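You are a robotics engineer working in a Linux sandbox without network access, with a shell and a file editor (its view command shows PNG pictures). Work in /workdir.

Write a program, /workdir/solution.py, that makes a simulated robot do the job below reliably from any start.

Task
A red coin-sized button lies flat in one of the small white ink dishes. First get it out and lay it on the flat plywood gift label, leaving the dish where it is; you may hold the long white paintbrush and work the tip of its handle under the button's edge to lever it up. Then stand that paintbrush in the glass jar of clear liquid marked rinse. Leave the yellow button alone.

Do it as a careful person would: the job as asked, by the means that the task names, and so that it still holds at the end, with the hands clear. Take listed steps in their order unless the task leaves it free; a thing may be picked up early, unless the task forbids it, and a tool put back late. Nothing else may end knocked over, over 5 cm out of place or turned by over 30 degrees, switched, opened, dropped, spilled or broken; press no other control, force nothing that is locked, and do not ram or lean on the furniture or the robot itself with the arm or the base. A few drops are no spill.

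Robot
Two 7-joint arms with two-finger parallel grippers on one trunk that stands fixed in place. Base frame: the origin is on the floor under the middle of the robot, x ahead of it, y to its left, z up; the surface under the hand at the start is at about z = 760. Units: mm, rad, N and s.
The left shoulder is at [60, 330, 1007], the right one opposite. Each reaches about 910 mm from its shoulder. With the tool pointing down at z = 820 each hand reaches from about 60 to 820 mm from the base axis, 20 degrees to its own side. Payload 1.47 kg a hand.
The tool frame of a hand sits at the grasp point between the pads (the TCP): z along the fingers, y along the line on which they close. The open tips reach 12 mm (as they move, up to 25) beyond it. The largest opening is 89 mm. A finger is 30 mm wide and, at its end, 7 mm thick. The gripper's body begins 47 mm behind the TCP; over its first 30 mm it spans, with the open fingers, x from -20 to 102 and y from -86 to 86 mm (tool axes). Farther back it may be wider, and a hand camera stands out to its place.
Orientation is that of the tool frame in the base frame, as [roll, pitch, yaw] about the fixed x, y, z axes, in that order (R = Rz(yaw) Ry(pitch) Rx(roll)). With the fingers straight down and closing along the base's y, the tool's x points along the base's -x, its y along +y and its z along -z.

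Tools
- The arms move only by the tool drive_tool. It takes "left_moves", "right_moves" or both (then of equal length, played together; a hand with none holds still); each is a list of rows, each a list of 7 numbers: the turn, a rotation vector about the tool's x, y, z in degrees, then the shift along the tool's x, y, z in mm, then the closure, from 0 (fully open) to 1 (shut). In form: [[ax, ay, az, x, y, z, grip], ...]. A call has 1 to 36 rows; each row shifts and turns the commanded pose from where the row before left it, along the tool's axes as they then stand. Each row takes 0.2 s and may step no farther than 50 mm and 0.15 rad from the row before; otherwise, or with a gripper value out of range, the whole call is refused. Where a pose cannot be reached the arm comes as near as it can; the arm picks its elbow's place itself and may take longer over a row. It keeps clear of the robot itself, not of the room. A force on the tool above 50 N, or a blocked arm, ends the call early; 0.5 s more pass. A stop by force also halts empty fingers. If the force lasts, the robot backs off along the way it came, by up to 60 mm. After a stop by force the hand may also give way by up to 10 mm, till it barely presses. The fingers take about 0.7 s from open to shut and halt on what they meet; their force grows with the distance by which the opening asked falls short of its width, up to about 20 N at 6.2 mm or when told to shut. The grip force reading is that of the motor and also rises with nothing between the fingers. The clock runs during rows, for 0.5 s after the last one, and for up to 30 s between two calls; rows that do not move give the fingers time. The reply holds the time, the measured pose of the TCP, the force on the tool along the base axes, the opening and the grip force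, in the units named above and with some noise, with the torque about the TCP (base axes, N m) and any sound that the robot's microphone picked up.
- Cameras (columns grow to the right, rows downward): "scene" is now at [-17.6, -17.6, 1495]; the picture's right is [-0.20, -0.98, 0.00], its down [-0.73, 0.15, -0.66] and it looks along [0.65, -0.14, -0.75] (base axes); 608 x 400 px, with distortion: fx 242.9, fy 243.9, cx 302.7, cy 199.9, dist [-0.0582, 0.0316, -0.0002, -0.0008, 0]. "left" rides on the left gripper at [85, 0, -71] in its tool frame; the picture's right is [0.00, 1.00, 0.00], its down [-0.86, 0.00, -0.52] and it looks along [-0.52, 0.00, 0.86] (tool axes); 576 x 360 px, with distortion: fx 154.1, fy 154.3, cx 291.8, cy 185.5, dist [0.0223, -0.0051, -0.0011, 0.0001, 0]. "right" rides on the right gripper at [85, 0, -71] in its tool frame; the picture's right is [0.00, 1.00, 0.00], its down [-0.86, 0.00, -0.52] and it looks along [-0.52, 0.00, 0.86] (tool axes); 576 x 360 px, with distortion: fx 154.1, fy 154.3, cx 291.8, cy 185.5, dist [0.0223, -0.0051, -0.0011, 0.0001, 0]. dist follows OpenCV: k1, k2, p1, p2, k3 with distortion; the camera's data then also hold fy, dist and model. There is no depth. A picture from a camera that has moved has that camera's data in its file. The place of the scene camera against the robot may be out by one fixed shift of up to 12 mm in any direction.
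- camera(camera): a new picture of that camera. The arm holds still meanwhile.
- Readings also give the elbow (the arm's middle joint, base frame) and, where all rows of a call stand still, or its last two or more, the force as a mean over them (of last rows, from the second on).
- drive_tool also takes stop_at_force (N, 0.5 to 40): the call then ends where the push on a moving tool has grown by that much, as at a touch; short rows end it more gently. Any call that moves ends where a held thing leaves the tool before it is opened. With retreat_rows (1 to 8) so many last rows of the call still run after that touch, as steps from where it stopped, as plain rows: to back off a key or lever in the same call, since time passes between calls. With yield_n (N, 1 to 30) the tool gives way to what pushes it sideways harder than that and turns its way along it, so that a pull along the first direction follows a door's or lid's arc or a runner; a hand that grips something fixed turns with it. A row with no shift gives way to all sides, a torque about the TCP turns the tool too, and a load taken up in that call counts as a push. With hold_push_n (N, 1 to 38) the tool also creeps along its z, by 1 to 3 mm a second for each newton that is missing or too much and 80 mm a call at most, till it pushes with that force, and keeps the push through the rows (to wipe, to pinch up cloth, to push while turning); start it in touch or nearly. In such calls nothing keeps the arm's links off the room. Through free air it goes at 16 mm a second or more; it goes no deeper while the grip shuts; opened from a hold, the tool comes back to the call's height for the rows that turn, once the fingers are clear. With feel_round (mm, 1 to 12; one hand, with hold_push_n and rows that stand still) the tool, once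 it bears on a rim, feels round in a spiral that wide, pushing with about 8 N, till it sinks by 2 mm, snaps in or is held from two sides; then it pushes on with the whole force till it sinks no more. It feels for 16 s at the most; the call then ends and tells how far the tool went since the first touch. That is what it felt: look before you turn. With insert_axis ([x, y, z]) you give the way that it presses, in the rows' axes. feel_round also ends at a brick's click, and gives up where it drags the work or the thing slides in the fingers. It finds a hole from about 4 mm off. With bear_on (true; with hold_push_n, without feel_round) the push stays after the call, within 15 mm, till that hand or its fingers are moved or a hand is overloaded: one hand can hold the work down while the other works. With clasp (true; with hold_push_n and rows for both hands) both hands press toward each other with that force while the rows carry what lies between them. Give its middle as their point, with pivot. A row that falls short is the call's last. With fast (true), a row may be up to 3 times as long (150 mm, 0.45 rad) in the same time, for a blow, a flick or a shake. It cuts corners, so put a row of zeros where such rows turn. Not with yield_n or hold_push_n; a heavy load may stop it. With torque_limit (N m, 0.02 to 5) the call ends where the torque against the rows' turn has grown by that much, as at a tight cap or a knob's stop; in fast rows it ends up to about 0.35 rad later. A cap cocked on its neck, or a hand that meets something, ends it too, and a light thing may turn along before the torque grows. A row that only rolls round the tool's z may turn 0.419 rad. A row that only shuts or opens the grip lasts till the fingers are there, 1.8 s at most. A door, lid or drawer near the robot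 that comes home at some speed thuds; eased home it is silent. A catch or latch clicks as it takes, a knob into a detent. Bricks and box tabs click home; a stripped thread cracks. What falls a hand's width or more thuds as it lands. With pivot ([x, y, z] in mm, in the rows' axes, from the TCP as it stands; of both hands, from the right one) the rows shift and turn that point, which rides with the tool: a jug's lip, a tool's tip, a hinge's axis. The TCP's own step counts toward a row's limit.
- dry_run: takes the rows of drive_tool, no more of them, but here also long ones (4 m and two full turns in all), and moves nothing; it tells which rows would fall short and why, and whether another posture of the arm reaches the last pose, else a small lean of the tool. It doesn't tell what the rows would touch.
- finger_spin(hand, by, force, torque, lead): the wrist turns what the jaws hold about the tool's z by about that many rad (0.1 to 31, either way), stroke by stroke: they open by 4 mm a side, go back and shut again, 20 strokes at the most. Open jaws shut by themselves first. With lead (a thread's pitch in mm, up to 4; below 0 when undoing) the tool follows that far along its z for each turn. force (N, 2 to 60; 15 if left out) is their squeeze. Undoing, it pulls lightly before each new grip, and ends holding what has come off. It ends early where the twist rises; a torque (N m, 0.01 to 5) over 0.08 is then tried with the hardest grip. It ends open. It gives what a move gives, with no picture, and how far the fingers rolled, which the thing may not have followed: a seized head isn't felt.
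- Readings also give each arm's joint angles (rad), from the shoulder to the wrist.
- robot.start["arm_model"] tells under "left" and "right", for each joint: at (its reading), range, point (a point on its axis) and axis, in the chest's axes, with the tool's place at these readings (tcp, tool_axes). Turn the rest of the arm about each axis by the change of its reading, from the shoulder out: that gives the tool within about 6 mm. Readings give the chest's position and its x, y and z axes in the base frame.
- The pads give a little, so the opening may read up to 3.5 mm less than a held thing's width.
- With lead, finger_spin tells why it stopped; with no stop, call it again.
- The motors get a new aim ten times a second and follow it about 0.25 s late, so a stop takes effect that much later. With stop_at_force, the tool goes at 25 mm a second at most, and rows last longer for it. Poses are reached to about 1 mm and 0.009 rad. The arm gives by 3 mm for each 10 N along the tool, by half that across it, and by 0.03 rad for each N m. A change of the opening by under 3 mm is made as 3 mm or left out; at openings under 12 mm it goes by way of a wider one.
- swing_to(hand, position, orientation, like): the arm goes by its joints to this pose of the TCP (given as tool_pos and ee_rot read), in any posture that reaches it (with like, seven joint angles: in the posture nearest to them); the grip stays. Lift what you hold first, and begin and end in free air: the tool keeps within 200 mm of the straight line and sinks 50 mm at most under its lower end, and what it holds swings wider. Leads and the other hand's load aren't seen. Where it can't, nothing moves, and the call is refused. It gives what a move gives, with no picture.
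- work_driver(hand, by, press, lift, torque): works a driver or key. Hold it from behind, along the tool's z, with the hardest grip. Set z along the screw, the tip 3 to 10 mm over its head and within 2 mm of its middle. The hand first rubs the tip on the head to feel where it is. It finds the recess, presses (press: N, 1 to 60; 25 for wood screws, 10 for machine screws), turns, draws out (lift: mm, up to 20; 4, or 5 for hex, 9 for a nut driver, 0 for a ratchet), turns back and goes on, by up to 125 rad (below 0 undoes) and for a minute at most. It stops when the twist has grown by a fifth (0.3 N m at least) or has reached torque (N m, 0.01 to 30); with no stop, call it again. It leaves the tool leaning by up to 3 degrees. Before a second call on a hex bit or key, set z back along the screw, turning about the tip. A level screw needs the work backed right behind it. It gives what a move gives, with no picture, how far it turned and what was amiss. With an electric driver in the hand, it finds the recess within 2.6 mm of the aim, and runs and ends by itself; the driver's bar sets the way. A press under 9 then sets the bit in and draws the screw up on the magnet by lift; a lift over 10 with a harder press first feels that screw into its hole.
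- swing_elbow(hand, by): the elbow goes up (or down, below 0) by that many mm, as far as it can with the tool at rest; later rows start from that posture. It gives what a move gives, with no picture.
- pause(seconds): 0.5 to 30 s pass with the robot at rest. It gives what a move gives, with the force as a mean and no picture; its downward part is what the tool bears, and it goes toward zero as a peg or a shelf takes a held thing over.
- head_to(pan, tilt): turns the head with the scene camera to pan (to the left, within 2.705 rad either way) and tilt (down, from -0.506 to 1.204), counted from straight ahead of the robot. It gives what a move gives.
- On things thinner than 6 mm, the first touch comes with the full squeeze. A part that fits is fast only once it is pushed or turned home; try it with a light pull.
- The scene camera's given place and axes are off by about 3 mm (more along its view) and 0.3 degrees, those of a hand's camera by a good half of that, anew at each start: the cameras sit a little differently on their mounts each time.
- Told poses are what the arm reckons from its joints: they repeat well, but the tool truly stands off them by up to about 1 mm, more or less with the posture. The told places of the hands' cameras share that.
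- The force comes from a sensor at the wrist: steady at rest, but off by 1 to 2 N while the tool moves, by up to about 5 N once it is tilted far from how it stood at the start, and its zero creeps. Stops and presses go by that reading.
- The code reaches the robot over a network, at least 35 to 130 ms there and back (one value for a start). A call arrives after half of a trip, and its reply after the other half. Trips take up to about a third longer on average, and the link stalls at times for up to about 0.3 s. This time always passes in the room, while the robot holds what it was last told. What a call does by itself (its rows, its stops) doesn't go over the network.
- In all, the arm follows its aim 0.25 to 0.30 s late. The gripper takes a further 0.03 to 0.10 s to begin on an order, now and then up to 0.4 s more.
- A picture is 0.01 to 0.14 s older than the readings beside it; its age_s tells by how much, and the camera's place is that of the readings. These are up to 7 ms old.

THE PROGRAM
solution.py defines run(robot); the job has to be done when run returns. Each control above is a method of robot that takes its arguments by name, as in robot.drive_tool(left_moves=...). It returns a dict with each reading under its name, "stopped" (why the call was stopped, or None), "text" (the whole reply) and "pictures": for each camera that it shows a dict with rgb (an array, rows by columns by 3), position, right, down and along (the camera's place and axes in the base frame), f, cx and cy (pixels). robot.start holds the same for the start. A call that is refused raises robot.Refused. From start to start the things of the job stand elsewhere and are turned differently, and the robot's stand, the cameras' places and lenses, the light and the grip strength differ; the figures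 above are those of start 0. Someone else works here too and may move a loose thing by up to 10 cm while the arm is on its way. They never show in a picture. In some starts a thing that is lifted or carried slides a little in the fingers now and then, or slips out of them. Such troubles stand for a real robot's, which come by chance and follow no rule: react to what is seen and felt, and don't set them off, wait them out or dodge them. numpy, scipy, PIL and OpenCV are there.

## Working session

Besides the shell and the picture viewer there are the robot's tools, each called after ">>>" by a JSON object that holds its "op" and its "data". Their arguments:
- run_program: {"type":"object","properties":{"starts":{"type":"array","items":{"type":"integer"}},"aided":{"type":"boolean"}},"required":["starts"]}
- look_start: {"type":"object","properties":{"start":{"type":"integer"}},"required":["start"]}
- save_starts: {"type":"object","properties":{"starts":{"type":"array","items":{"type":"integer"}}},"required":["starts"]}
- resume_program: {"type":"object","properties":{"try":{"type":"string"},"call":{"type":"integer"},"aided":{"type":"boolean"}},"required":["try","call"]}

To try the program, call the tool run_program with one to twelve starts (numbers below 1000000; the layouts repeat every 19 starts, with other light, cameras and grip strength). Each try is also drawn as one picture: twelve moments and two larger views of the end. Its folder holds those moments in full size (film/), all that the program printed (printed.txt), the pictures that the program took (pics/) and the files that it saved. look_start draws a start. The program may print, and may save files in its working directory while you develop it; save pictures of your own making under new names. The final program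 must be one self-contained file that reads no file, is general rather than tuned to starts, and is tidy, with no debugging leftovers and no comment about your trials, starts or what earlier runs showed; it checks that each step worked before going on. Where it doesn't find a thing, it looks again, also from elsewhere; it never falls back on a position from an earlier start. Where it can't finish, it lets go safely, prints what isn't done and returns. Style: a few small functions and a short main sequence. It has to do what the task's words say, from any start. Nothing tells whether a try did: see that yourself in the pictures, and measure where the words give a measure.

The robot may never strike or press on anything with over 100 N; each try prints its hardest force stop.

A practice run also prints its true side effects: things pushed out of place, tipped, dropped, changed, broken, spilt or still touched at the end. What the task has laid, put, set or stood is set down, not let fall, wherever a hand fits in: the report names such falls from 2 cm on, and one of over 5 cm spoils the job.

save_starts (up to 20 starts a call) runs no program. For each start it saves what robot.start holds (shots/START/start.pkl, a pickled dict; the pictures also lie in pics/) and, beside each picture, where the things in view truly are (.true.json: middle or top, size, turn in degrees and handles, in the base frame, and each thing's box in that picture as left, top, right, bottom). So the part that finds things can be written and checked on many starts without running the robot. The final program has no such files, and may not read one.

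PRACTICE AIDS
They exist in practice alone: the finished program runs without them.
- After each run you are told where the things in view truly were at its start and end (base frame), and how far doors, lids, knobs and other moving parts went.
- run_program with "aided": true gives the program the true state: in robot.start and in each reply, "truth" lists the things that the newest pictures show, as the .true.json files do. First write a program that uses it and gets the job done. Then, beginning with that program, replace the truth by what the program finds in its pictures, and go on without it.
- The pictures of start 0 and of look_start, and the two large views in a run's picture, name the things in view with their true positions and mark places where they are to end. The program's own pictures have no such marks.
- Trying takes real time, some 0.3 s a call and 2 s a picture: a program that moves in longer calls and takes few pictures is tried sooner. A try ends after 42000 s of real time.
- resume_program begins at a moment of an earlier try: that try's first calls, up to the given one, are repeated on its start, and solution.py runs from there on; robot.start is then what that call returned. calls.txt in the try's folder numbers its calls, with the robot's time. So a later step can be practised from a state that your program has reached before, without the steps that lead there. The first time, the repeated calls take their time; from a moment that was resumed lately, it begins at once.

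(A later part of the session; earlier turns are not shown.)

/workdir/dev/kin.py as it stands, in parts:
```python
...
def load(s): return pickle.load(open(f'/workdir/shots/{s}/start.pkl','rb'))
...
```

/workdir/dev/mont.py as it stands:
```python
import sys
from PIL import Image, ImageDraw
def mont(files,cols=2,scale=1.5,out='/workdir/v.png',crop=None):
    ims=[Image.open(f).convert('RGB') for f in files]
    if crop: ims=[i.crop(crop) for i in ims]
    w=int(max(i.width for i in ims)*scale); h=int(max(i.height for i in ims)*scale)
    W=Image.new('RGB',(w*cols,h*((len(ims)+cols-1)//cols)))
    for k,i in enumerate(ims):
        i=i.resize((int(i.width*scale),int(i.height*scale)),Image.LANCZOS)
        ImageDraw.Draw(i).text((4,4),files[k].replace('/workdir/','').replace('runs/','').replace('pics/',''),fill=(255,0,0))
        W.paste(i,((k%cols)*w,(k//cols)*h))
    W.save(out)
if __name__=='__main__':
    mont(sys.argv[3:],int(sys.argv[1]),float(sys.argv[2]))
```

View /workdir/v.png

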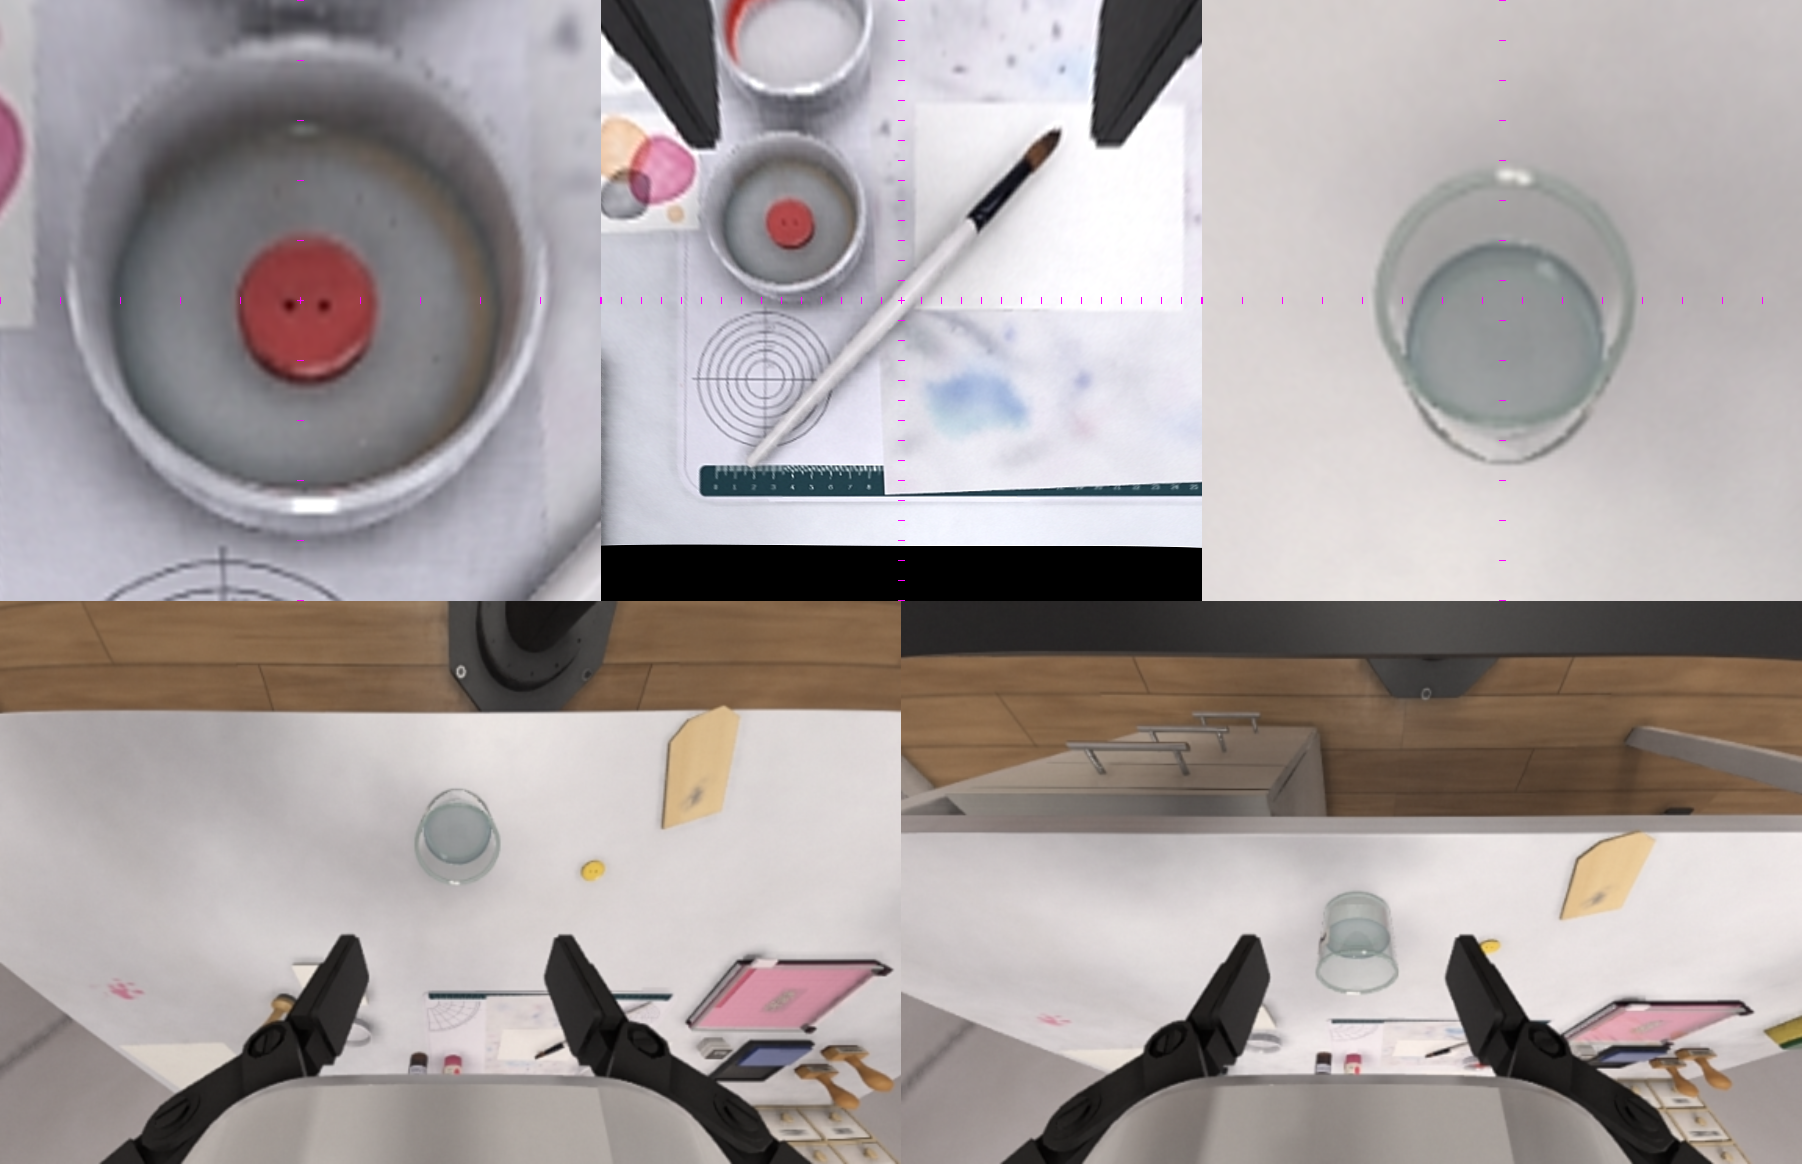

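```bash
cd /workdir; cat > dev/aided1.py <<'E'
import numpy as np, json
from scipy.spatial.transform import Rotation as Rot
DESK=760.; TIP=25.; UP=np.array([0,0,1.])
def rot(rpy): return Rot.from_euler('xyz',rpy,degrees=True).as_matrix()
def wrap(a): return (a+180)%360-180
def heading(a): return np.array([np.cos(np.radians(a)),np.sin(np.radians(a)),0])
NAMES={'red two-hole button':'btn','white filbert brush':'brush','plywood gift label':'label','rinse jar':'jar','dish of thinned peach ink':'dish','yellow two-hole button':'yel'}
T={}; LOG=[]
def note(rep,tag=''):
    ch=[]
    for o in rep.get('truth',[]):
        n=NAMES.get(o['name'])
        if n:
            v=(o['centre'],o['yaw'],o['tilt'])
            if T.get(n)!=v: ch.append(f'{n}{v}')
            T[n]=v
    if ch: print('      T',tag,*ch)
def snap(robot,cam,tag):
    r=robot.camera(camera=cam); note(r,tag)
    LOG.append(dict(cam=cam,tag=tag,truth=dict(T))); json.dump(LOG,open('looks.json','w'))
    return r['pictures'][cam]
class Arm:
    def __init__(s,robot,side):
        s.robot,s.side,s.reply,s.opening=robot,side,robot.start,89.
        s.sign=1 if side=='left' else -1
        s.shoulder=np.array([60.,330*s.sign,1007])
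    def read(s,k): return s.reply[f'{s.side}_{k}']
    @property
    def pos(s): return np.array(s.read('tool_pos'))
    @property
    def R(s): return rot(np.degrees(s.read('ee_rot')))
    def bearing(s,p): return np.degrees(np.arctan2(p[1]-s.shoulder[1],p[0]-s.shoulder[0]))
    def stretch(s,p,R):
        v=p-247*R[:,2]-s.shoulder; a=v@R[:,2]
        return np.hypot(a,np.sqrt(v@v-a*a)-76)
    def angles(s,p,R,twist=0):
        r,pt,y=Rot.from_matrix(R).as_euler('xyz',degrees=True); mid=s.bearing(p)+twist
        return np.array([r%360,pt,mid+wrap(y-mid)])
    def rows(s,way,step=40):
        p0,a0=s.pos,s.angles(s.pos,s.R,s.sign*np.degrees(s.read('joint angles')[6])); rows=[]
        for p,R in way:
            a=s.angles(p,R)
            n=int(max(1,np.ceil(np.linalg.norm(p-p0)/step),np.ceil(np.abs(a-a0).sum()/8)))
            for i in range(n):
                A,B=rot(a0+(a-a0)*i/n),rot(a0+(a-a0)*(i+1)/n)
                rows.append([*Rot.from_matrix(A.T@B).as_rotvec(degrees=True),*(A.T@(p-p0)/n),1-s.opening/89])
            p0,a0=p,a
        return np.array(rows).tolist()
    def move(s,p,R=None,step=40,**kw):
        R=s.R if R is None else R; p=np.array(p,float)
        rows=s.rows([(p,R)],step)
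        for i in range(0,len(rows),36):
            s.reply=s.robot.drive_tool(**{s.side+'_moves':rows[i:i+36]},**kw)
            if s.reply['stopped']: break
        print(f"{s.reply['time_s']} {s.side} {p.round(1)} {s.angles(p,R).round()} err {np.linalg.norm(s.pos-p):.1f} {np.degrees(Rot.from_matrix(R.T@s.R).magnitude()):.1f} z {s.pos[2]} w {s.read('gripper_width')} F {s.read('ft_force')} q {np.round(s.read('joint angles'),1)} {(s.reply['stopped'] or '')[:150]} {[ (k,v) for k,v in s.reply.items() if 'sound' in k or 'hear' in k]}")
        note(s.reply)
    def grip(s,opening):
        s.opening=opening
        s.reply=s.robot.drive_tool(**{s.side+'_moves':[[0,0,0,0,0,0,1-opening/89]]})
        print('grip',s.read('gripper_width'),s.read('finger_force'),s.read('ft_force')); note(s.reply)
    def upright(s,p,yaw=None):
        yaw=s.bearing(p) if yaw is None else yaw
        axis=heading(s.bearing(p)-90)
        for lean in range(0,40):
            R=Rot.from_rotvec(axis*lean,degrees=True).as_matrix()@rot([180,0,yaw])
            if s.stretch(p-TIP*R[:,2]+20*UP,R)<640: return R
def run(robot):
    note(robot.start,'start')
    L,Rr=Arm(robot,'left'),Arm(robot,'right')
    Rr.move([200,-600,1080],rot([180,0,90]))
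    L.move([250,600,1080],rot([180,0,60]))
    robot.head_to(pan=0,tilt=0.95)
    snap(robot,'scene','survey')
    def look(p,h,tag,yaw=None):
        p=np.array([p[0],p[1],DESK]); yaw=L.bearing(p) if yaw is None else yaw
        for lean in range(0,50,5):
            R=rot([180,-lean,yaw]); cam=p+h*UP
            q=cam-R@[85,0,-71]
            if L.stretch(q,R)<630: break
        L.move(q,R); return snap(robot,'left',tag)
    look([520,0],360,'wide')
    look(T['label'][0],200,'label')
    look(T['jar'][0],220,'jar')
    look(T['btn'][0],200,'btn')
    L.grip(33)
    for _ in range(3):
        b=np.array(T['btn'][0]); R=L.upright(b)
        L.move(b+25*UP-TIP*R[:,2],R); snap(robot,'left','btn_hover')
        if np.linalg.norm(b-T['btn'][0])<2: break
    L.move(b+8*UP-TIP*R[:,2],R)
    L.move(b-6*UP-TIP*R[:,2],R,step=1.5,stop_at_force=3)
    L.grip(0); snap(robot,'left','btn_grip')
    L.move(L.pos+[0,0,80]); snap(robot,'left','btn_up')
    pitch=L.angles(L.pos,R)[1]
    for _ in range(2):
        g=np.array(T['label'][0]); R=rot([180,pitch,L.bearing(g)])
        L.move(g+85*UP-TIP*R[:,2],R); snap(robot,'left','label_hover')
        if np.linalg.norm(g-T['label'][0])<2: break
    L.move(g+14*UP-TIP*R[:,2],R)
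    L.move(g-3*UP-TIP*R[:,2],R,step=1.5,stop_at_force=3)
    L.grip(36)
    L.move(L.pos+[0,0,100]); snap(robot,'left','label_done')
    look(T['brush'][0],220,'brush')
    L.grip(27)
    for _ in range(3):
        c=np.array(T['brush'][0]); yaw=T['brush'][1]-90; R=L.upright(c,yaw)
        L.move(c+35*UP-TIP*R[:,2],R); snap(robot,'left','brush_hover')
        if np.linalg.norm(c-T['brush'][0])<2: break
    L.move(c+8*UP-TIP*R[:,2],R)
    L.move(c-9*UP-TIP*R[:,2],R,step=1.5,stop_at_force=3)
    L.move(L.pos+UP)
    L.grip(0); snap(robot,'left','brush_grip')
    tip=L.R.T@(c+115*heading(yaw)-L.pos); Rin=L.R.T@rot([180,0,yaw])
    print('in hand',tip,Rin[:,0])
    L.move(L.pos+[0,0,110]); snap(robot,'left','brush_up')
    look(T['jar'][0],220,'jar_held')
    j=np.array(T['jar'][0]); j[2]=DESK
    opts=[]
    for roll in (0,20,-20,40,-40,60,-60):
        for rel in range(-140,141,20):
            az=L.bearing(j)+rel; R=rot([180+roll,51,az])@Rin.T
            lo=j+23*heading(az)+8*UP-R@tip; hi=j+5*heading(az)+90*UP-R@tip
            st=max(L.stretch(lo,R),L.stretch(hi,R))
            opts.append((abs(roll)+abs(abs(rel)-90)*.2+5*max(0,st-620),roll,rel,st,lo,hi,R))
    opts.sort(key=lambda o:o[0])
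    for _,roll,rel,st,lo,hi,R in opts[:8]:
        rows=L.rows([(hi,R),(lo,R)]); d=robot.dry_run(left_moves=rows[:36]); print(roll,rel,round(st),len(rows),d['text'])
        if 'short' not in d['text']: break
    L.move(hi,R); snap(robot,'left','jar_above'); snap(robot,'scene','jar_above')
    L.move(lo,R,step=10,stop_at_force=4); snap(robot,'left','jar_in')
    L.grip(36); snap(robot,'left','jar_open')
    L.move(L.pos-70*R[:,2]); snap(robot,'left','jar_back')
    L.move(L.pos+80*UP)
    look(j,300,'end'); snap(robot,'scene','end')
E
cp dev/aided1.py solution.py
```

```text
(no output)
```

>>> {"op": "run_program", "data": {"starts": [0,1], "aided": true}}

```text
start 0: the program ran to its end; ended at 76 s after 56 calls; force stops 0; side effects: none; picture: runs/003_start0/film.png
truly, at the start (base frame, mm): red two-hole button middle [749.0, 84.0, 768.0], turned -90.0 degrees; plywood gift label middle [304.0, 13.0, 761.0], turned 20.0 degrees; white filbert brush middle [711.0, 27.0, 767.0], turned 47.0 degrees; rinse jar middle [349.0, -199.0, 792.0], turned -13.0 degrees; yellow two-hole button middle [400.0, -50.0, 762.0], turned -90.0 degrees; platform lid middle [611.0, 279.0, 774.0], turned to -0.2 degrees (shut 0.0, open 172.0); stamping platform middle [612.0, 281.0, 769.0], turned -90.0 degrees; unglazed tile coaster middle [590.0, -385.0, 764.0], turned -90.0 degrees; dish of thinned peach ink middle [749.0, 84.0, 769.0], turned -90.0 degrees; black ink cube lid middle [750.0, 260.0, 776.0], turned -90.0 degrees; black ink cube middle [750.0, 260.0, 768.0], turned -90.0 degrees; grey foam cleaning dauber middle [630.0, -470.0, 795.0], turned -90.0 degrees; three-colour ink swatch middle [782.0, 165.0, 761.0], its own corners [[750.0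, 196.0, 760.0], [750.0, 133.0, 762.0], [813.0, 133.0, 762.0], [813.0, 196.0, 760.0]], 100% lying open
truly, at the end (base frame, mm): plywood gift label middle [304.0, 13.0, 761.0], turned 20.0 degrees; white filbert brush middle [395.0, -187.0, 852.0], turned -69.0 degrees; rinse jar middle [350.0, -199.0, 792.0], turned -13.0 degrees; yellow two-hole button middle [400.0, -50.0, 762.0], turned -90.0 degrees; unglazed tile coaster middle [590.0, -385.0, 764.0], turned -90.0 degrees
truly, parts that move: platform lid turns from 0 (shut) to 172 (open) degrees: -0.2 at the start, -0.2 to -0.2 on the way, -0.2 at the end; spray pump slides from 0 (shut) to 6 (open) mm: -0 at the start, -0 to -0 on the way, -0 at the end
 827. ] [180.  -1. -43.] err 3.7 0.2 z 830.5 w 26.4 F [0.3, -0.2, 1.4] q [ 0.3  1.1  0.3  0.7 -0.3  1.3 -0.2]  []
50.6 left [710.6  27.2 800. ] [180.  -1. -43.] err 3.9 0.3 z 796.3 w 26.4 F [-0.3, 0.0, -0.5] q [ 0.3  1.1  0.3  0.8 -0.3  1.2 -0.2]  []
52.8 left [710.6  27.2 783. ] [180.  -1. -43.] err 4.9 0.3 z 787.9 w 26.4 F [0.1, 0.2, 0.9] q [ 0.3  1.2  0.3  0.8 -0.3  1.2 -0.2] stopped in row 8 (left hand): the force on the tool changed by as much as was asked; the commanded pose now lies on the row's line, as far along as th []
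      T  brush([712.0, 28.0, 767.0], 47.0, 89)
53.6 left [711.1  27.5 788.9] [180.  -1. -43.] err 1.1 0.5 z 788.2 w 26.4 F [0.1, -0.3, 0.2] q [ 0.3  1.2  0.3  0.8 -0.3  1.2 -0.2]  []
      T  brush([711.0, 28.0, 767.0], 47.0, 89)
grip 10.0 20.2 [0.1, 0.0, -0.2]
      T  brush([710.0, 27.0, 768.0], 47.0, 89)
in hand [ 1.15775163e+02 -9.81042146e-02  2.37570842e+01] [ 9.99871874e-01 -3.70927969e-04  1.60030933e-02]
56.3 left [710.   27.6 898.9] [180.  -1. -43.] err 11.2 0.1 z 887.7 w 10.0 F [-0.3, 0.0, -0.4] q [ 0.4  1.2  0.2  0.3 -0.2  1.6 -0.3]  []
      T  brush([710.0, 28.0, 866.0], 47.0, 89)
      T brush_up brush([709.0, 28.0, 866.0], 47.0, 89)
59.6 left [ 308.2 -124.4  909. ] [180.   0. -61.] err 0.9 0.1 z 908.6 w 10.0 F [-0.1, -0.1, -0.3] q [ 0.6  0.2  0.5  1.9 -0.1  1.   0.1]  []
      T  brush([307.0, -124.0, 886.0], 29.0, 90)
0 -100 527 22 every row is in reach
64.1 left [ 397.3 -182.4  954. ] [ 180.   50. -161.] err 0.2 0.2 z 953.9 w 10.0 F [0.6, 0.1, 0.3] q [ 0.9  0.5  0.4  1.6 -1.1  1.4 -1.1]  []
      T  brush([415.0, -177.0, 939.0], -72.0, 141)
      T jar_above brush([414.0, -177.0, 939.0], -72.0, 141)
68.2 left [ 380.3 -188.2  872. ] [ 180.   50. -161.] err 0.9 0.2 z 872.4 w 10.0 F [0.0, -0.4, 2.0] q [ 1.   0.7  0.4  1.6 -1.2  1.3 -0.9]  []
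      T  brush([397.0, -183.0, 857.0], -72.0, 140) jar([350.0, -199.0, 793.0], -13.0, 0)
      T jar_in brush([397.0, -182.0, 857.0], -72.0, 140)
grip 36.0 0.0 [0.5, 0.0, 0.4]
      T  brush([395.0, -187.0, 852.0], -69.0, 139) jar([350.0, -199.0, 792.0], -13.0, 0)
70.4 left [ 328.9 -204.7  916.1] [ 181.   50. -161.] err 0.5 0.1 z 916.6 w 36.0 F [0.7, 0.5, 0.3] q [ 1.1  0.6  0.5  1.6 -1.1  1.5 -0.9]  []
71.4 left [ 328.8 -204.8  996.6] [ 181.   50. -161.] err 0.7 0.0 z 997.1 w 36.0 F [0.4, 0.5, 0.1] q [ 1.1  0.5  0.5  1.5 -1.1  1.6 -1.1]  []
75.8 left [ 308.2 -124.4  989. ] [180.   0. -61.] err 0.6 0.4 z 988.9 w 36.0 F [-0.2, -0.1, 0.0] q [ 0.7  0.2  0.4  1.8 -0.1  1.2  0.1]  []

start 1: the program ran to its end; ended at 74 s after 56 calls; force stops 0; side effects: something was spilt; picture: runs/003_start1/film.png
truly, at the start (base frame, mm): red two-hole button middle [749.0, 34.0, 768.0], turned -90.0 degrees; plywood gift label middle [314.0, -16.0, 761.0], turned 45.0 degrees; white filbert brush middle [711.0, -23.0, 767.0], turned 47.0 degrees; rinse jar middle [489.0, -179.0, 792.0], turned -84.0 degrees; yellow two-hole button middle [400.0, -100.0, 762.0], turned -90.0 degrees; unglazed tile coaster middle [590.0, -435.0, 764.0], turned -90.0 degrees; platform lid middle [611.0, 229.0, 774.0], turned to -0.2 degrees (shut 0.0, open 172.0)
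truly, at the end (base frame, mm): plywood gift label middle [312.0, -18.0, 761.0], turned 46.0 degrees; white filbert brush middle [529.0, -156.0, 853.0], turned -58.0 degrees; rinse jar middle [489.0, -179.0, 792.0], turned -84.0 degrees; yellow two-hole button middle [400.0, -100.0, 762.0], turned -90.0 degrees; unglazed tile coaster middle [590.0, -435.0, 764.0], turned -90.0 degrees; stained paper towel middle [759.0, -100.0, 762.0], its own corners [[617.0, -5.0, 762.0], [616.0, -194.0, 762.0], [901.0, -196.0, 762.0], [902.0, -7.0, 762.0]], 100% lying open; craft mat middle [761.0, -105.0, 761.0], turned -90.0 degrees; white card middle [763.0, -97.0, 763.0], its own corners [[713.0, -25.0, 763.0], [705.0, -164.0, 763.0], [813.0, -170.0, 763.0], [820.0, -30.0, 763.0]], 100% lying open; rose ink cap middle [816.0, -257.0, 843.0], turned -90.0 degrees; spray pump middle [810.0, -323.0, 858.0], slid to -0.0 (shut 0.0, open 6.0); rose ink bottle middle [816.0, -257.0, 811.0], turned -90.0 degrees; dish of thinned peach ink middle [751.0, 38.0, 769.0], turned -90.0 degrees; alcohol spray bottle middle [810.0, -323.0, 803.0], turned -90.0 degrees; clean mixing dish middle [710.0, -435.0, 767.0], turned -90.0 degrees; peach ink cap middle [858.0, -262.0, 843.0], turned -90.0 degrees; grey foam cleaning dauber middle [630.0, -520.0, 795.0], turned -90.0 degrees
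truly, parts that move: platform lid turns from 0 (shut) to 172 (open) degrees: -0.2 at the start, -0.2 to -0.2 on the way, -0.2 at the end; spray pump slides from 0 (shut) to 6 (open) mm: -0 at the start, -0 to -0 on the way, -0 at the end
.7 -0.1]  []
46.7 left [636.3  17.5 909. ] [180.   0. -28.] err 1.2 0.4 z 908.2 w 36.0 F [0.2, -0.5, -0.2] q [ 0.3  0.7  0.3  1.2 -0.2  1.3  0.1]  []
grip 26.7 0.2 [0.1, 0.3, -0.2]
49.8 left [708.7 -21.8 826.9] [182.  -6. -43.] err 1.1 0.2 z 827.9 w 26.7 F [0.3, 0.5, -0.2] q [ 0.4  1.1  0.3  0.7 -0.3  1.2 -0.2]  []
50.9 left [708.7 -21.8 799.9] [182.  -6. -43.] err 1.2 0.1 z 798.9 w 26.7 F [0.0, 0.6, -0.5] q [ 0.4  1.2  0.3  0.8 -0.3  1.1 -0.1]  []
53.4 left [708.7 -21.8 782.9] [182.  -6. -43.] err 6.6 0.1 z 789.4 w 26.7 F [0.2, 0.3, 0.1] q [ 0.4  1.2  0.3  0.8 -0.3  1.1 -0.1] stopped in row 9 (left hand): the force on the tool changed by as much as was asked; the commanded pose now lies on the row's line, as far along as th []
55.0 left [709.3 -22.4 790.4] [181.  -6. -43.] err 1.1 0.0 z 789.8 w 26.7 F [0.1, -0.1, 0.6] q [ 0.4  1.2  0.3  0.8 -0.3  1.1 -0.1]  []
      T  brush([710.0, -23.0, 767.0], 47.0, 89)
grip 9.9 24.9 [-0.2, -0.1, 1.1]
      T  brush([710.0, -24.0, 767.0], 47.0, 89)
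in hand [114.39001922  -0.65601969  34.37140675] [0.99470006 0.00212284 0.1027973 ]
57.3 left [708.3 -22.5 899.4] [181.  -6. -43.] err 2.2 0.1 z 897.3 w 9.9 F [0.1, 0.4, -0.8] q [ 0.4  1.2  0.3  0.4 -0.3  1.4 -0.2]  []
      T  brush([710.0, -23.0, 876.0], 47.0, 89)
      T brush_up brush([710.0, -23.0, 877.0], 47.0, 89)
59.8 left [ 434.2 -114.   909. ] [180.   0. -50.] err 1.2 0.5 z 909.8 w 9.9 F [0.0, -0.3, -0.5] q [ 0.5  0.5  0.5  1.6 -0.2  1.1  0.2]  []
      T  brush([435.0, -114.0, 888.0], 40.0, 95)
0 -100 584 22 every row is in reach
64.4 left [ 532.7 -151.9  955.3] [ 181.   45. -150.] err 1.4 0.5 z 954.3 w 9.9 F [0.2, 0.5, -0.3] q [ 0.8  0.7  0.3  1.2 -1.   1.4 -1.2]  []
      T  brush([546.0, -146.0, 939.0], -61.0, 140)
      T jar_above brush([546.0, -146.0, 940.0], -61.0, 140)
68.6 left [ 517.2 -160.9  873.3] [ 181.   45. -150.] err 0.6 0.2 z 873.8 w 9.9 F [-0.1, 0.2, 0.2] q [ 0.9  0.8  0.3  1.3 -1.1  1.3 -1.1]  []
      T  brush([531.0, -154.0, 859.0], -61.0, 140)
grip 36.0 0.0 [0.1, 0.3, -0.1]
      T  brush([529.0, -156.0, 853.0], -58.0, 139)
70.8 left [ 473.7 -184.   923.5] [ 181.   45. -150.] err 0.8 0.0 z 923.1 w 36.0 F [0.2, 0.5, -0.3] q [ 0.9  0.8  0.3  1.3 -1.   1.4 -1.1]  []
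72.0 left [ 473.5 -183.4 1003.1] [ 181.   45. -150.] err 1.4 0.2 z 1003.3 w 36.0 F [0.0, 0.2, -0.6] q [ 0.9  0.7  0.3  1.1 -1.   1.5 -1.3]  []
74.0 left [ 434.2 -114.   989. ] [180.   0. -50.] err 58.9 80.0 z 998.9 w 36.0 F [0.1, 0.1, 0.1] q [ 1.1  1.1  0.2  0.3 -0.7  2.  -1.2]  []
```

```bash
cd /workdir; for s in 0 1; do sed -n 1,36p runs/003_start$s/printed.txt | sed 's/stopped in row.*/STOP/; s/ q \[[^]]*\]//' | cut -c1-170 | tail -n +6; echo; done; cat runs/003_start1/calls.txt | head -30 | cut -c1-150
```

```text
21.7 left [ 308.2 -124.4  909. ] [180.   0. -61.] err 1.2 0.2 z 908.2 w 88.8 F [-0.2, 0.3, -0.2]  []
24.6 left [668.9 112.6 889. ] [180.   0. -20.] err 1.3 0.1 z 887.9 w 88.8 F [-0.3, -0.2, 0.0]  []
grip 32.8 0.0 [-0.1, -0.2, -0.2]
27.2 left [747.4  84.6 817.9] [180.  -4. -20.] err 0.8 0.3 z 817.7 w 32.8 F [-0.5, -0.3, -0.6]  []
28.2 left [747.4  84.6 800.9] [180.  -4. -20.] err 0.4 0.3 z 800.7 w 32.8 F [0.1, -0.2, -0.2]  []
30.8 left [747.4  84.6 786.9] [180.  -4. -20.] err 4.6 0.2 z 791.5 w 32.8 F [-0.2, -0.3, 0.4] STOP
      T  btn([749.0, 84.0, 767.0], -90.0, 0)
grip 23.6 19.9 [-1.1, -0.2, 2.8]
      T  btn([749.0, 84.0, 768.0], -91.0, 0) dish([751.0, 89.0, 769.0], -90.0, 0)
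34.0 left [747.6  85.1 871.8] [180.  -4. -20.] err 1.8 0.3 z 870.7 w 23.6 F [0.3, -0.4, 0.1]  []
      T  btn([748.0, 84.0, 846.0], -91.0, 0)
      T btn_up btn([748.0, 85.0, 846.0], -91.0, 0)
37.9 left [302.9  14.4 870.9] [180.  -4. -52.] err 1.7 0.3 z 871.8 w 23.6 F [0.1, -0.1, -0.4]  []
      T  btn([305.0, 12.0, 847.0], -128.0, 0)
39.2 left [302.9  14.4 799.9] [180.  -4. -52.] err 0.5 0.1 z 800.4 w 23.6 F [0.1, -0.2, -0.1]  []
      T  btn([304.0, 13.0, 776.0], -128.0, 0)
41.6 left [302.9  14.4 782.9] [180.  -4. -52.] err 6.1 0.1 z 789.0 w 23.6 F [0.0, -0.3, 0.2] STOP
      T  btn([304.0, 13.0, 765.0], -128.0, 0)
grip 35.6 0.1 [0.0, -0.2, -0.3]
44.6 left [303.1  15.2 888.9] [180.  -4. -52.] err 1.4 0.2 z 889.6 w 35.6 F [0.0, -0.2, 0.0]  []
47.2 left [633.9  62.9 909. ] [180.   0. -25.] err 1.2 0.3 z 907.8 w 35.6 F [0.0, 0.1, -0.6]  []
grip 26.4 0.0 [0.0, -0.1, -0.5]
49.5 left [710.6  27.2 827. ] [180.  -1. -43.] err 3.7 0.2 z 830.5 w 26.4 F [0.3, -0.2, 1.4]  []
50.6 left [710.6  27.2 800. ] [180.  -1. -43.] err 3.9 0.3 z 796.3 w 26.4 F [-0.3, 0.0, -0.5]  []
52.8 left [710.6  27.2 783. ] [180.  -1. -43.] err 4.9 0.3 z 787.9 w 26.4 F [0.1, 0.2, 0.9] STOP
      T  brush([712.0, 28.0, 767.0], 47.0, 89)
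53.6 left [711.1  27.5 788.9] [180.  -1. -43.] err 1.1 0.5 z 788.2 w 26.4 F [0.1, -0.3, 0.2]  []
      T  brush([711.0, 28.0, 767.0], 47.0, 89)
grip 10.0 20.2 [0.1, 0.0, -0.2]
      T  brush([710.0, 27.0, 768.0], 47.0, 89)
in hand [ 1.15775163e+02 -9.81042146e-02  2.37570842e+01] [ 9.99871874e-01 -3.70927969e-04  1.60030933e-02]

18.6 left [263.7  52.5 889. ] [180.   0. -54.] err 1.7 0.2 z 889.0 w 88.8 F [0.3, 0.3, 0.1]  []
21.4 left [ 434.2 -114.   909. ] [180.   0. -50.] err 0.5 0.3 z 908.8 w 88.8 F [0.0, 0.0, -0.2]  []
24.5 left [670.9  67.6 889. ] [180.   0. -23.] err 1.5 0.3 z 888.0 w 88.8 F [0.1, 0.1, -0.3]  []
grip 32.7 0.0 [-0.1, 0.4, -0.3]
28.8 left [745.8  35.4 817.8] [180.  -8. -23.] err 1.8 0.4 z 819.3 w 32.7 F [0.3, 0.3, -0.1]  []
29.7 left [745.8  35.4 800.8] [180.  -8. -23.] err 2.1 0.2 z 802.8 w 32.7 F [0.2, 0.1, 1.0]  []
32.2 left [745.8  35.4 786.8] [180.  -8. -23.] err 5.3 0.5 z 792.1 w 32.7 F [-0.2, 0.5, 0.6] STOP
      T  btn([749.0, 34.0, 767.0], -90.0, 0)
grip 0.0 18.8 [0.5, 0.4, 3.6]
      T  btn([752.0, 37.0, 768.0], -90.0, 4) dish([751.0, 38.0, 769.0], -90.0, 0)
34.3 left [746.3  35.4 874.9] [180.  -8. -23.] err 4.6 0.2 z 870.3 w 0.0 F [0.1, 0.4, -0.7] STOP
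      T  btn([751.0, 37.0, 768.0], -90.0, 0)
38.1 left [311.9 -13.2 870.8] [180.  -8. -54.] err 1.6 0.3 z 869.2 w 0.0 F [0.2, 0.4, -0.2]  []
39.2 left [311.9 -13.2 799.8] [180.  -8. -54.] err 1.3 0.4 z 800.2 w 0.0 F [0.1, 0.1, 0.0]  []
41.8 left [311.9 -13.2 782.8] [180.  -8. -54.] err 6.7 0.4 z 789.4 w 0.0 F [0.0, 0.0, 0.6] STOP
grip 36.0 0.0 [-0.1, 0.2, 0.7]
      T  label([312.0, -18.0, 761.0], 46.0, 0)
44.2 left [312.4 -13.3 889.4] [180.  -8. -54.] err 1.1 0.1 z 889.0 w 36.0 F [0.1, 0.5, -0.2]  []
46.7 left [636.3  17.5 909. ] [180.   0. -28.] err 1.2 0.4 z 908.2 w 36.0 F [0.2, -0.5, -0.2]  []
grip 26.7 0.2 [0.1, 0.3, -0.2]
49.8 left [708.7 -21.8 826.9] [182.  -6. -43.] err 1.1 0.2 z 827.9 w 26.7 F [0.3, 0.5, -0.2]  []
50.9 left [708.7 -21.8 799.9] [182.  -6. -43.] err 1.2 0.1 z 798.9 w 26.7 F [0.0, 0.6, -0.5]  []
53.4 left [708.7 -21.8 782.9] [182.  -6. -43.] err 6.6 0.1 z 789.4 w 26.7 F [0.2, 0.3, 0.1] STOP
55.0 left [709.3 -22.4 790.4] [181.  -6. -43.] err 1.1 0.0 z 789.8 w 26.7 F [0.1, -0.1, 0.6]  []
      T  brush([710.0, -23.0, 767.0], 47.0, 89)
grip 9.9 24.9 [-0.2, -0.1, 1.1]
      T  brush([710.0, -24.0, 767.0], 47.0, 89)
in hand [114.39001922  -0.65601969  34.37140675] [0.99470006 0.00212284 0.1027973 ]
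57.3 left [708.3 -22.5 899.4] [181.  -6. -43.] err 2.2 0.1 z 897.3 w 9.9 F [0.1, 0.4, -0.8]  []
      T  brush([710.0, -23.0, 876.0], 47.0, 89)
      T brush_up brush([710.0, -23.0, 877.0], 47.0, 89)

1 3.1 s drive_tool
2 10.0 s drive_tool
3 11.2 s head_to
4 11.3 s camera
5 15.7 s drive_tool
6 15.8 s camera
7 18.6 s drive_tool
8 18.7 s camera
9 21.4 s drive_tool
10 21.5 s camera
11 24.5 s drive_tool
12 24.6 s camera
13 26.8 s drive_tool
14 28.8 s drive_tool
15 28.9 s camera
16 29.7 s drive_tool
17 32.2 s drive_tool
18 33.2 s drive_tool
19 33.3 s camera
20 34.3 s drive_tool
21 34.4 s camera
22 38.1 s drive_tool
23 38.2 s camera
24 39.2 s drive_tool
25 41.8 s drive_tool
26 42.8 s drive_tool
27 44.2 s drive_tool
28 44.3 s camera
29 46.7 s drive_tool
30 46.8 s camera
```

View /workdir/runs/003_start1/film.png

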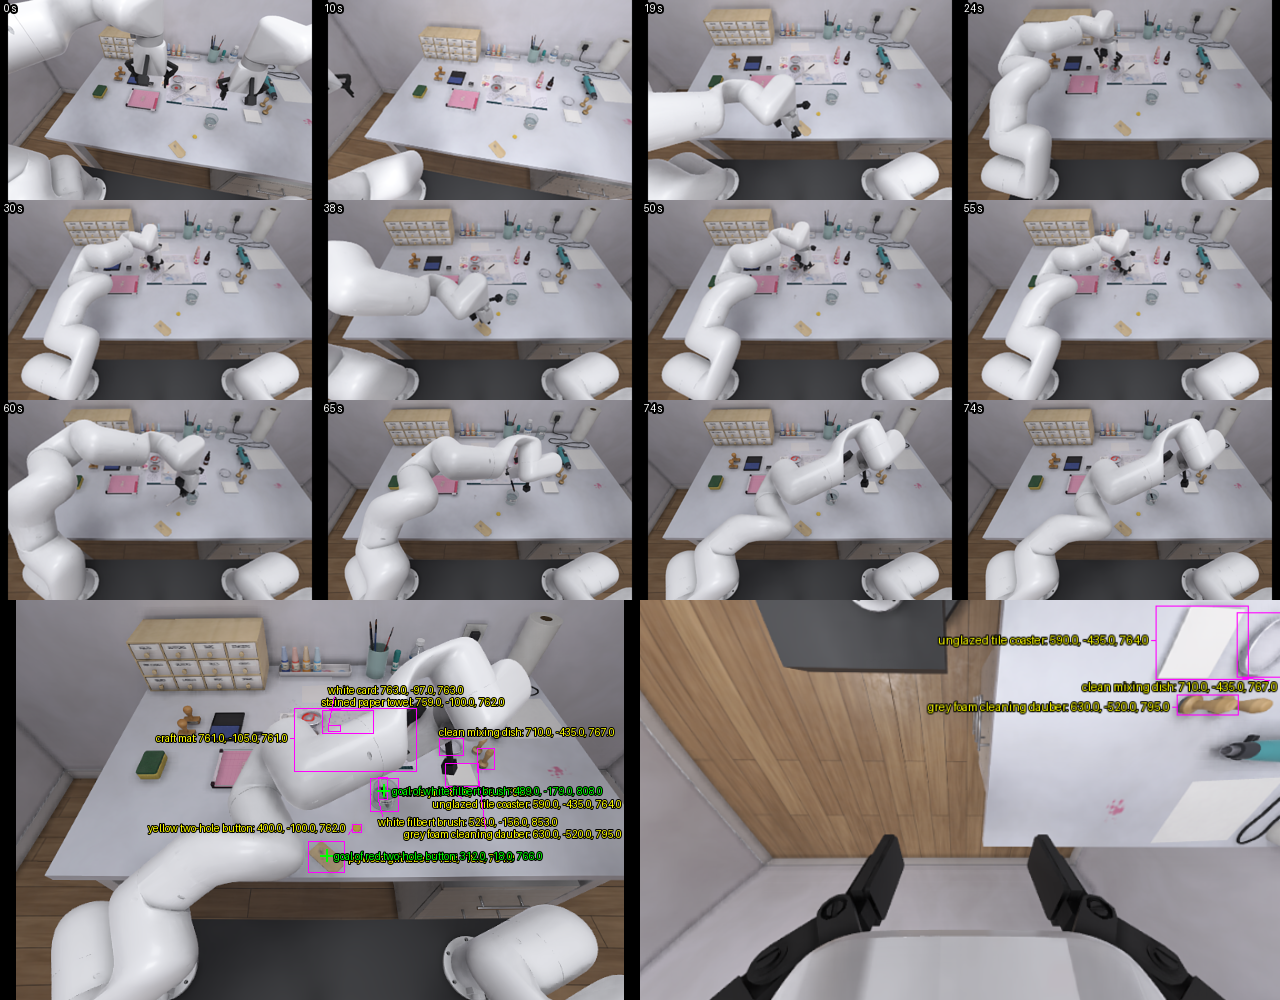

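```bash
cd /workdir; grep "34.3 left" runs/003_start1/printed.txt; ls runs/003_start1/pics/*.png | xargs -n1 basename | tr '\n' ' '; python3 - <<'E'
import sys,glob,json
sys.path.insert(0,'dev')
from mont import mont
fs=[]
for s in (0,1):
    L=json.load(open(f'runs/003_start{s}/looks.json')); P=sorted(glob.glob(f'runs/003_start{s}/pics/*.png'))[3:]
    d={l['tag']:p for l,p in zip(L,P)}
    fs+=[d['btn_hover'],d['btn_grip'],d['btn_up']]
mont(fs,3,3,crop=(192,130,392,290))
E
```

```text
34.3 left [746.3  35.4 874.9] [180.  -8. -23.] err 4.6 0.2 z 870.3 w 0.0 F [0.1, 0.4, -0.7] q [ 0.3  1.2  0.2  0.6 -0.2  1.3  0.1] stopped in row 2 (left hand): the held thing left the tool; the commanded pose is now the measured one []
000_left.png 000_right.png 000_scene.png 005_scene.png 007_left.png 010_left.png 012_left.png 015_left.png 018_left.png 023_left.png 025_left.png 028_left.png 034_left.png 036_left.png 040_left.png 046_left.png 048_left.png 050_left.png 054_left.png 055_scene.png 057_left.png 060_left.png 062_left.png 065_left.png 066_scene.png 
```

View /workdir/v.png

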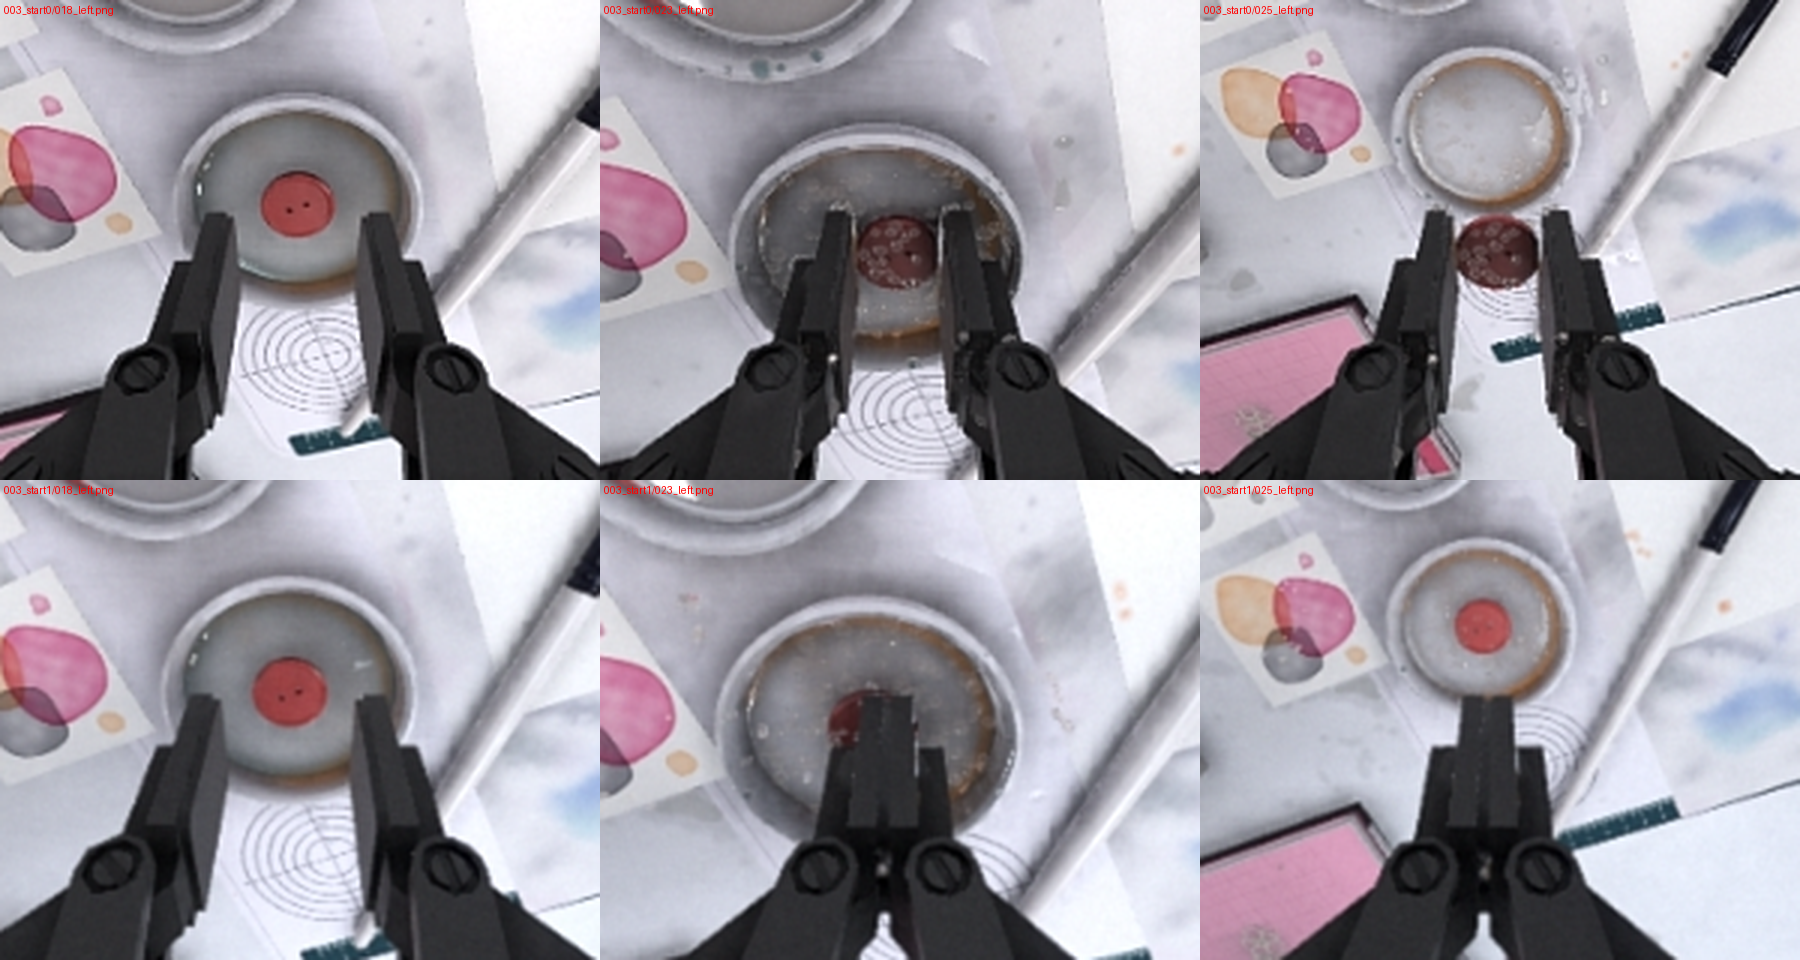

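```bash
cd /workdir; python3 - <<'E'
s=open('dev/aided1.py').read()
lib=s[:s.index('def run(robot)')]
lib=lib.replace("import numpy as np, json","import numpy as np, json, builtins\ndef print(*a):\n    with open('log.txt','a') as f: builtins.print(*a,file=f)")
open('dev/lib1.py','w').write(lib)
E
cat dev/lib1.py - > solution.py <<'E'
def run(robot):
    note(robot.start,'start')
    L=Arm(robot,'left'); L.opening=33
    b=np.array([749,34,768.]); yaw=L.bearing(b); R=rot([180,-7,yaw])
    def at(h): return b+(h-2+15.5*np.sin(np.radians(7)))*UP+7*heading(yaw)-TIP*R[:,2]
    L.move(at(15),R); L.grip(30); snap(robot,'left','a')
    L.move(at(6),R,step=1); snap(robot,'left','b')
    L.move(at(2),R,step=.5); snap(robot,'left','c')
    L.move(at(-3),R,step=.3,stop_at_force=1.5); snap(robot,'left','d')
    print(robot.pause(seconds=0.5)['left_ft_force'])
    L.move(L.pos+0.6*UP)
    L.grip(26.5); snap(robot,'left','e')
    L.grip(23); snap(robot,'left','f')
    L.grip(17); snap(robot,'left','g')
    L.move(L.pos+12*UP,step=1); snap(robot,'left','h')
    L.move(L.pos+40*UP,step=10); snap(robot,'left','i')
E
cat > dev/show.py <<'E'
import sys,glob,json
sys.path.insert(0,'/workdir/dev')
from mont import mont
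d=sorted(glob.glob('/workdir/runs/*'+sys.argv[1]+'*'))[-1]
L=json.load(open(d+'/looks.json')); P=sorted(glob.glob(d+'/pics/*.png'))[-len(L):]
mont(P,5,1.5,crop=(172,110,412,300))
E
```

```text
(no output)
```

>>> {"op": "resume_program", "data": {"try": "003_start1", "call": 15, "aided": true}}

```text
start 1: the program ran to its end; ended at 51 s after 21 calls; force stops 0; side effects: red button is still touched; picture: runs/004_start1/film.png
truly, at the start (base frame, mm): red two-hole button middle [749.0, 34.0, 768.0], turned -90.0 degrees; plywood gift label middle [314.0, -16.0, 761.0], turned 45.0 degrees; white filbert brush middle [711.0, -23.0, 767.0], turned 47.0 degrees; rinse jar middle [489.0, -179.0, 792.0], turned -84.0 degrees; yellow two-hole button middle [400.0, -100.0, 762.0], turned -90.0 degrees; unglazed tile coaster middle [590.0, -435.0, 764.0], turned -90.0 degrees; platform lid middle [611.0, 229.0, 774.0], turned to -0.2 degrees (shut 0.0, open 172.0)
truly, at the end (base frame, mm): red two-hole button middle [748.0, 34.0, 809.0], turned -90.0 degrees; plywood gift label middle [314.0, -16.0, 761.0], turned 45.0 degrees; white filbert brush middle [711.0, -23.0, 767.0], turned 47.0 degrees; rinse jar middle [489.0, -179.0, 792.0], turned -84.0 degrees; dish of thinned peach ink middle [749.0, 33.0, 769.0], turned -90.0 degrees; three-colour ink swatch middle [782.0, 115.0, 761.0], its own corners [[750.0, 146.0, 760.0], [750.0, 83.0, 762.0], [813.0, 83.0, 762.0], [813.0, 146.0, 760.0]], 100% lying open; dish of thinned rose ink middle [843.0, 31.0, 769.0], turned -90.0 degrees; grey ink swatch middle [855.0, 115.0, 761.0], its own corners [[824.0, 146.0, 760.0], [824.0, 83.0, 762.0], [886.0, 83.0, 762.0], [886.0, 146.0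, 760.0]], 100% lying open; white card middle [762.0, -99.0, 763.0], its own corners [[709.0, -29.0, 762.0], [708.0, -169.0, 763.0], [816.0, -169.0, 763.0], [817.0, -30.0, 763.0]], 100% lying open; stained paper towel middle [758.0, -102.0, 762.0], its own corners [[612.0, -14.0, 762.0], [620.0, -203.0, 762.0], [904.0, -191.0, 762.0], [897.0, -2.0, 762.0]], 100% lying open; craft mat middle [761.0, -105.0, 761.0], turned -90.0 degrees; black ink cube lid middle [750.0, 210.0, 776.0], turned -90.0 degrees; black ink cube middle [750.0, 210.0, 768.0], turned -90.0 degrees; platform lid middle [611.0, 229.0, 774.0], turned to -0.2 degrees (shut 0.0, open 172.0); stamping platform middle [612.0, 231.0, 769.0], turned -90.0 degrees; spare white card middle [1005.0, 0.0, 760.0], its own corners [[947.0, 67.0, 760.0], [955.0, -73.0, 760.0], [1063.0, -67.0, 760.0], [1055.0, 72.0, 760.0]], 100% lying open
truly, parts that move: platform lid turns from 0 (shut) to 172 (open) degrees: -0.2 at the start, -0.2 to -0.2 on the way, -0.2 at the end; spray pump slides from 0 (shut) to 6 (open) mm: -0 at the start, -0 to -0 on the way, -0 at the end
```

```bash
cd /workdir; sed 's/stopped in row.*/STOP/; s/ q \[[^]]*\]//' runs/004_start1/log.txt | cut -c1-170; python3 dev/show.py 004_start1
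```

```text
      T start btn([749.0, 34.0, 768.0], -90.0, 0) label([314.0, -16.0, 761.0], 45.0, 0) brush([711.0, -23.0, 767.0], 47.0, 89) jar([489.0, -179.0, 792.0], -84.0, 0) dish(
29.8 left [752.6  32.4 807.7] [180.  -7. -23.] err 1.7 0.3 z 809.0 w 32.7 F [0.2, 0.8, 0.4]  []
grip 30.0 0.1 [0.1, 0.4, -0.3]
34.1 left [752.6  32.4 798.7] [180.  -7. -23.] err 0.9 0.1 z 798.5 w 30.0 F [0.0, 0.0, -0.3]  []
36.6 left [752.6  32.4 794.7] [180.  -7. -23.] err 0.6 0.2 z 795.0 w 30.0 F [0.2, 0.4, -0.2]  []
39.9 left [752.6  32.4 789.7] [180.  -7. -23.] err 2.6 0.1 z 792.2 w 30.0 F [-0.4, 0.3, 0.4] STOP
      T  btn([749.0, 34.0, 767.0], -90.0, 0)
[-0.1, 0.1, 0.0]
41.9 left [753.4  32.7 792.8] [180.  -7. -23.] err 0.5 0.0 z 792.3 w 30.0 F [0.0, 0.3, -0.2]  []
      T  btn([749.0, 34.0, 768.0], -90.0, 0)
grip 26.7 0.1 [0.3, 0.2, 0.2]
      T  btn([749.0, 34.0, 767.0], -90.0, 0)
grip 24.1 1.6 [1.0, 0.2, 2.2]
      T  dish([749.0, 33.0, 769.0], -90.0, 0)
grip 24.1 17.4 [0.6, 0.2, 2.4]
49.2 left [753.   32.5 804.5] [180.  -7. -23.] err 0.4 0.1 z 804.4 w 24.1 F [-0.1, 0.3, -0.3]  []
      T  btn([748.0, 34.0, 779.0], -90.0, 0)
50.8 left [752.8  32.8 844.4] [180.  -7. -23.] err 10.4 0.1 z 834.0 w 24.1 F [0.2, 0.6, -0.2]  []
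      T  btn([748.0, 34.0, 809.0], -90.0, 0)
```

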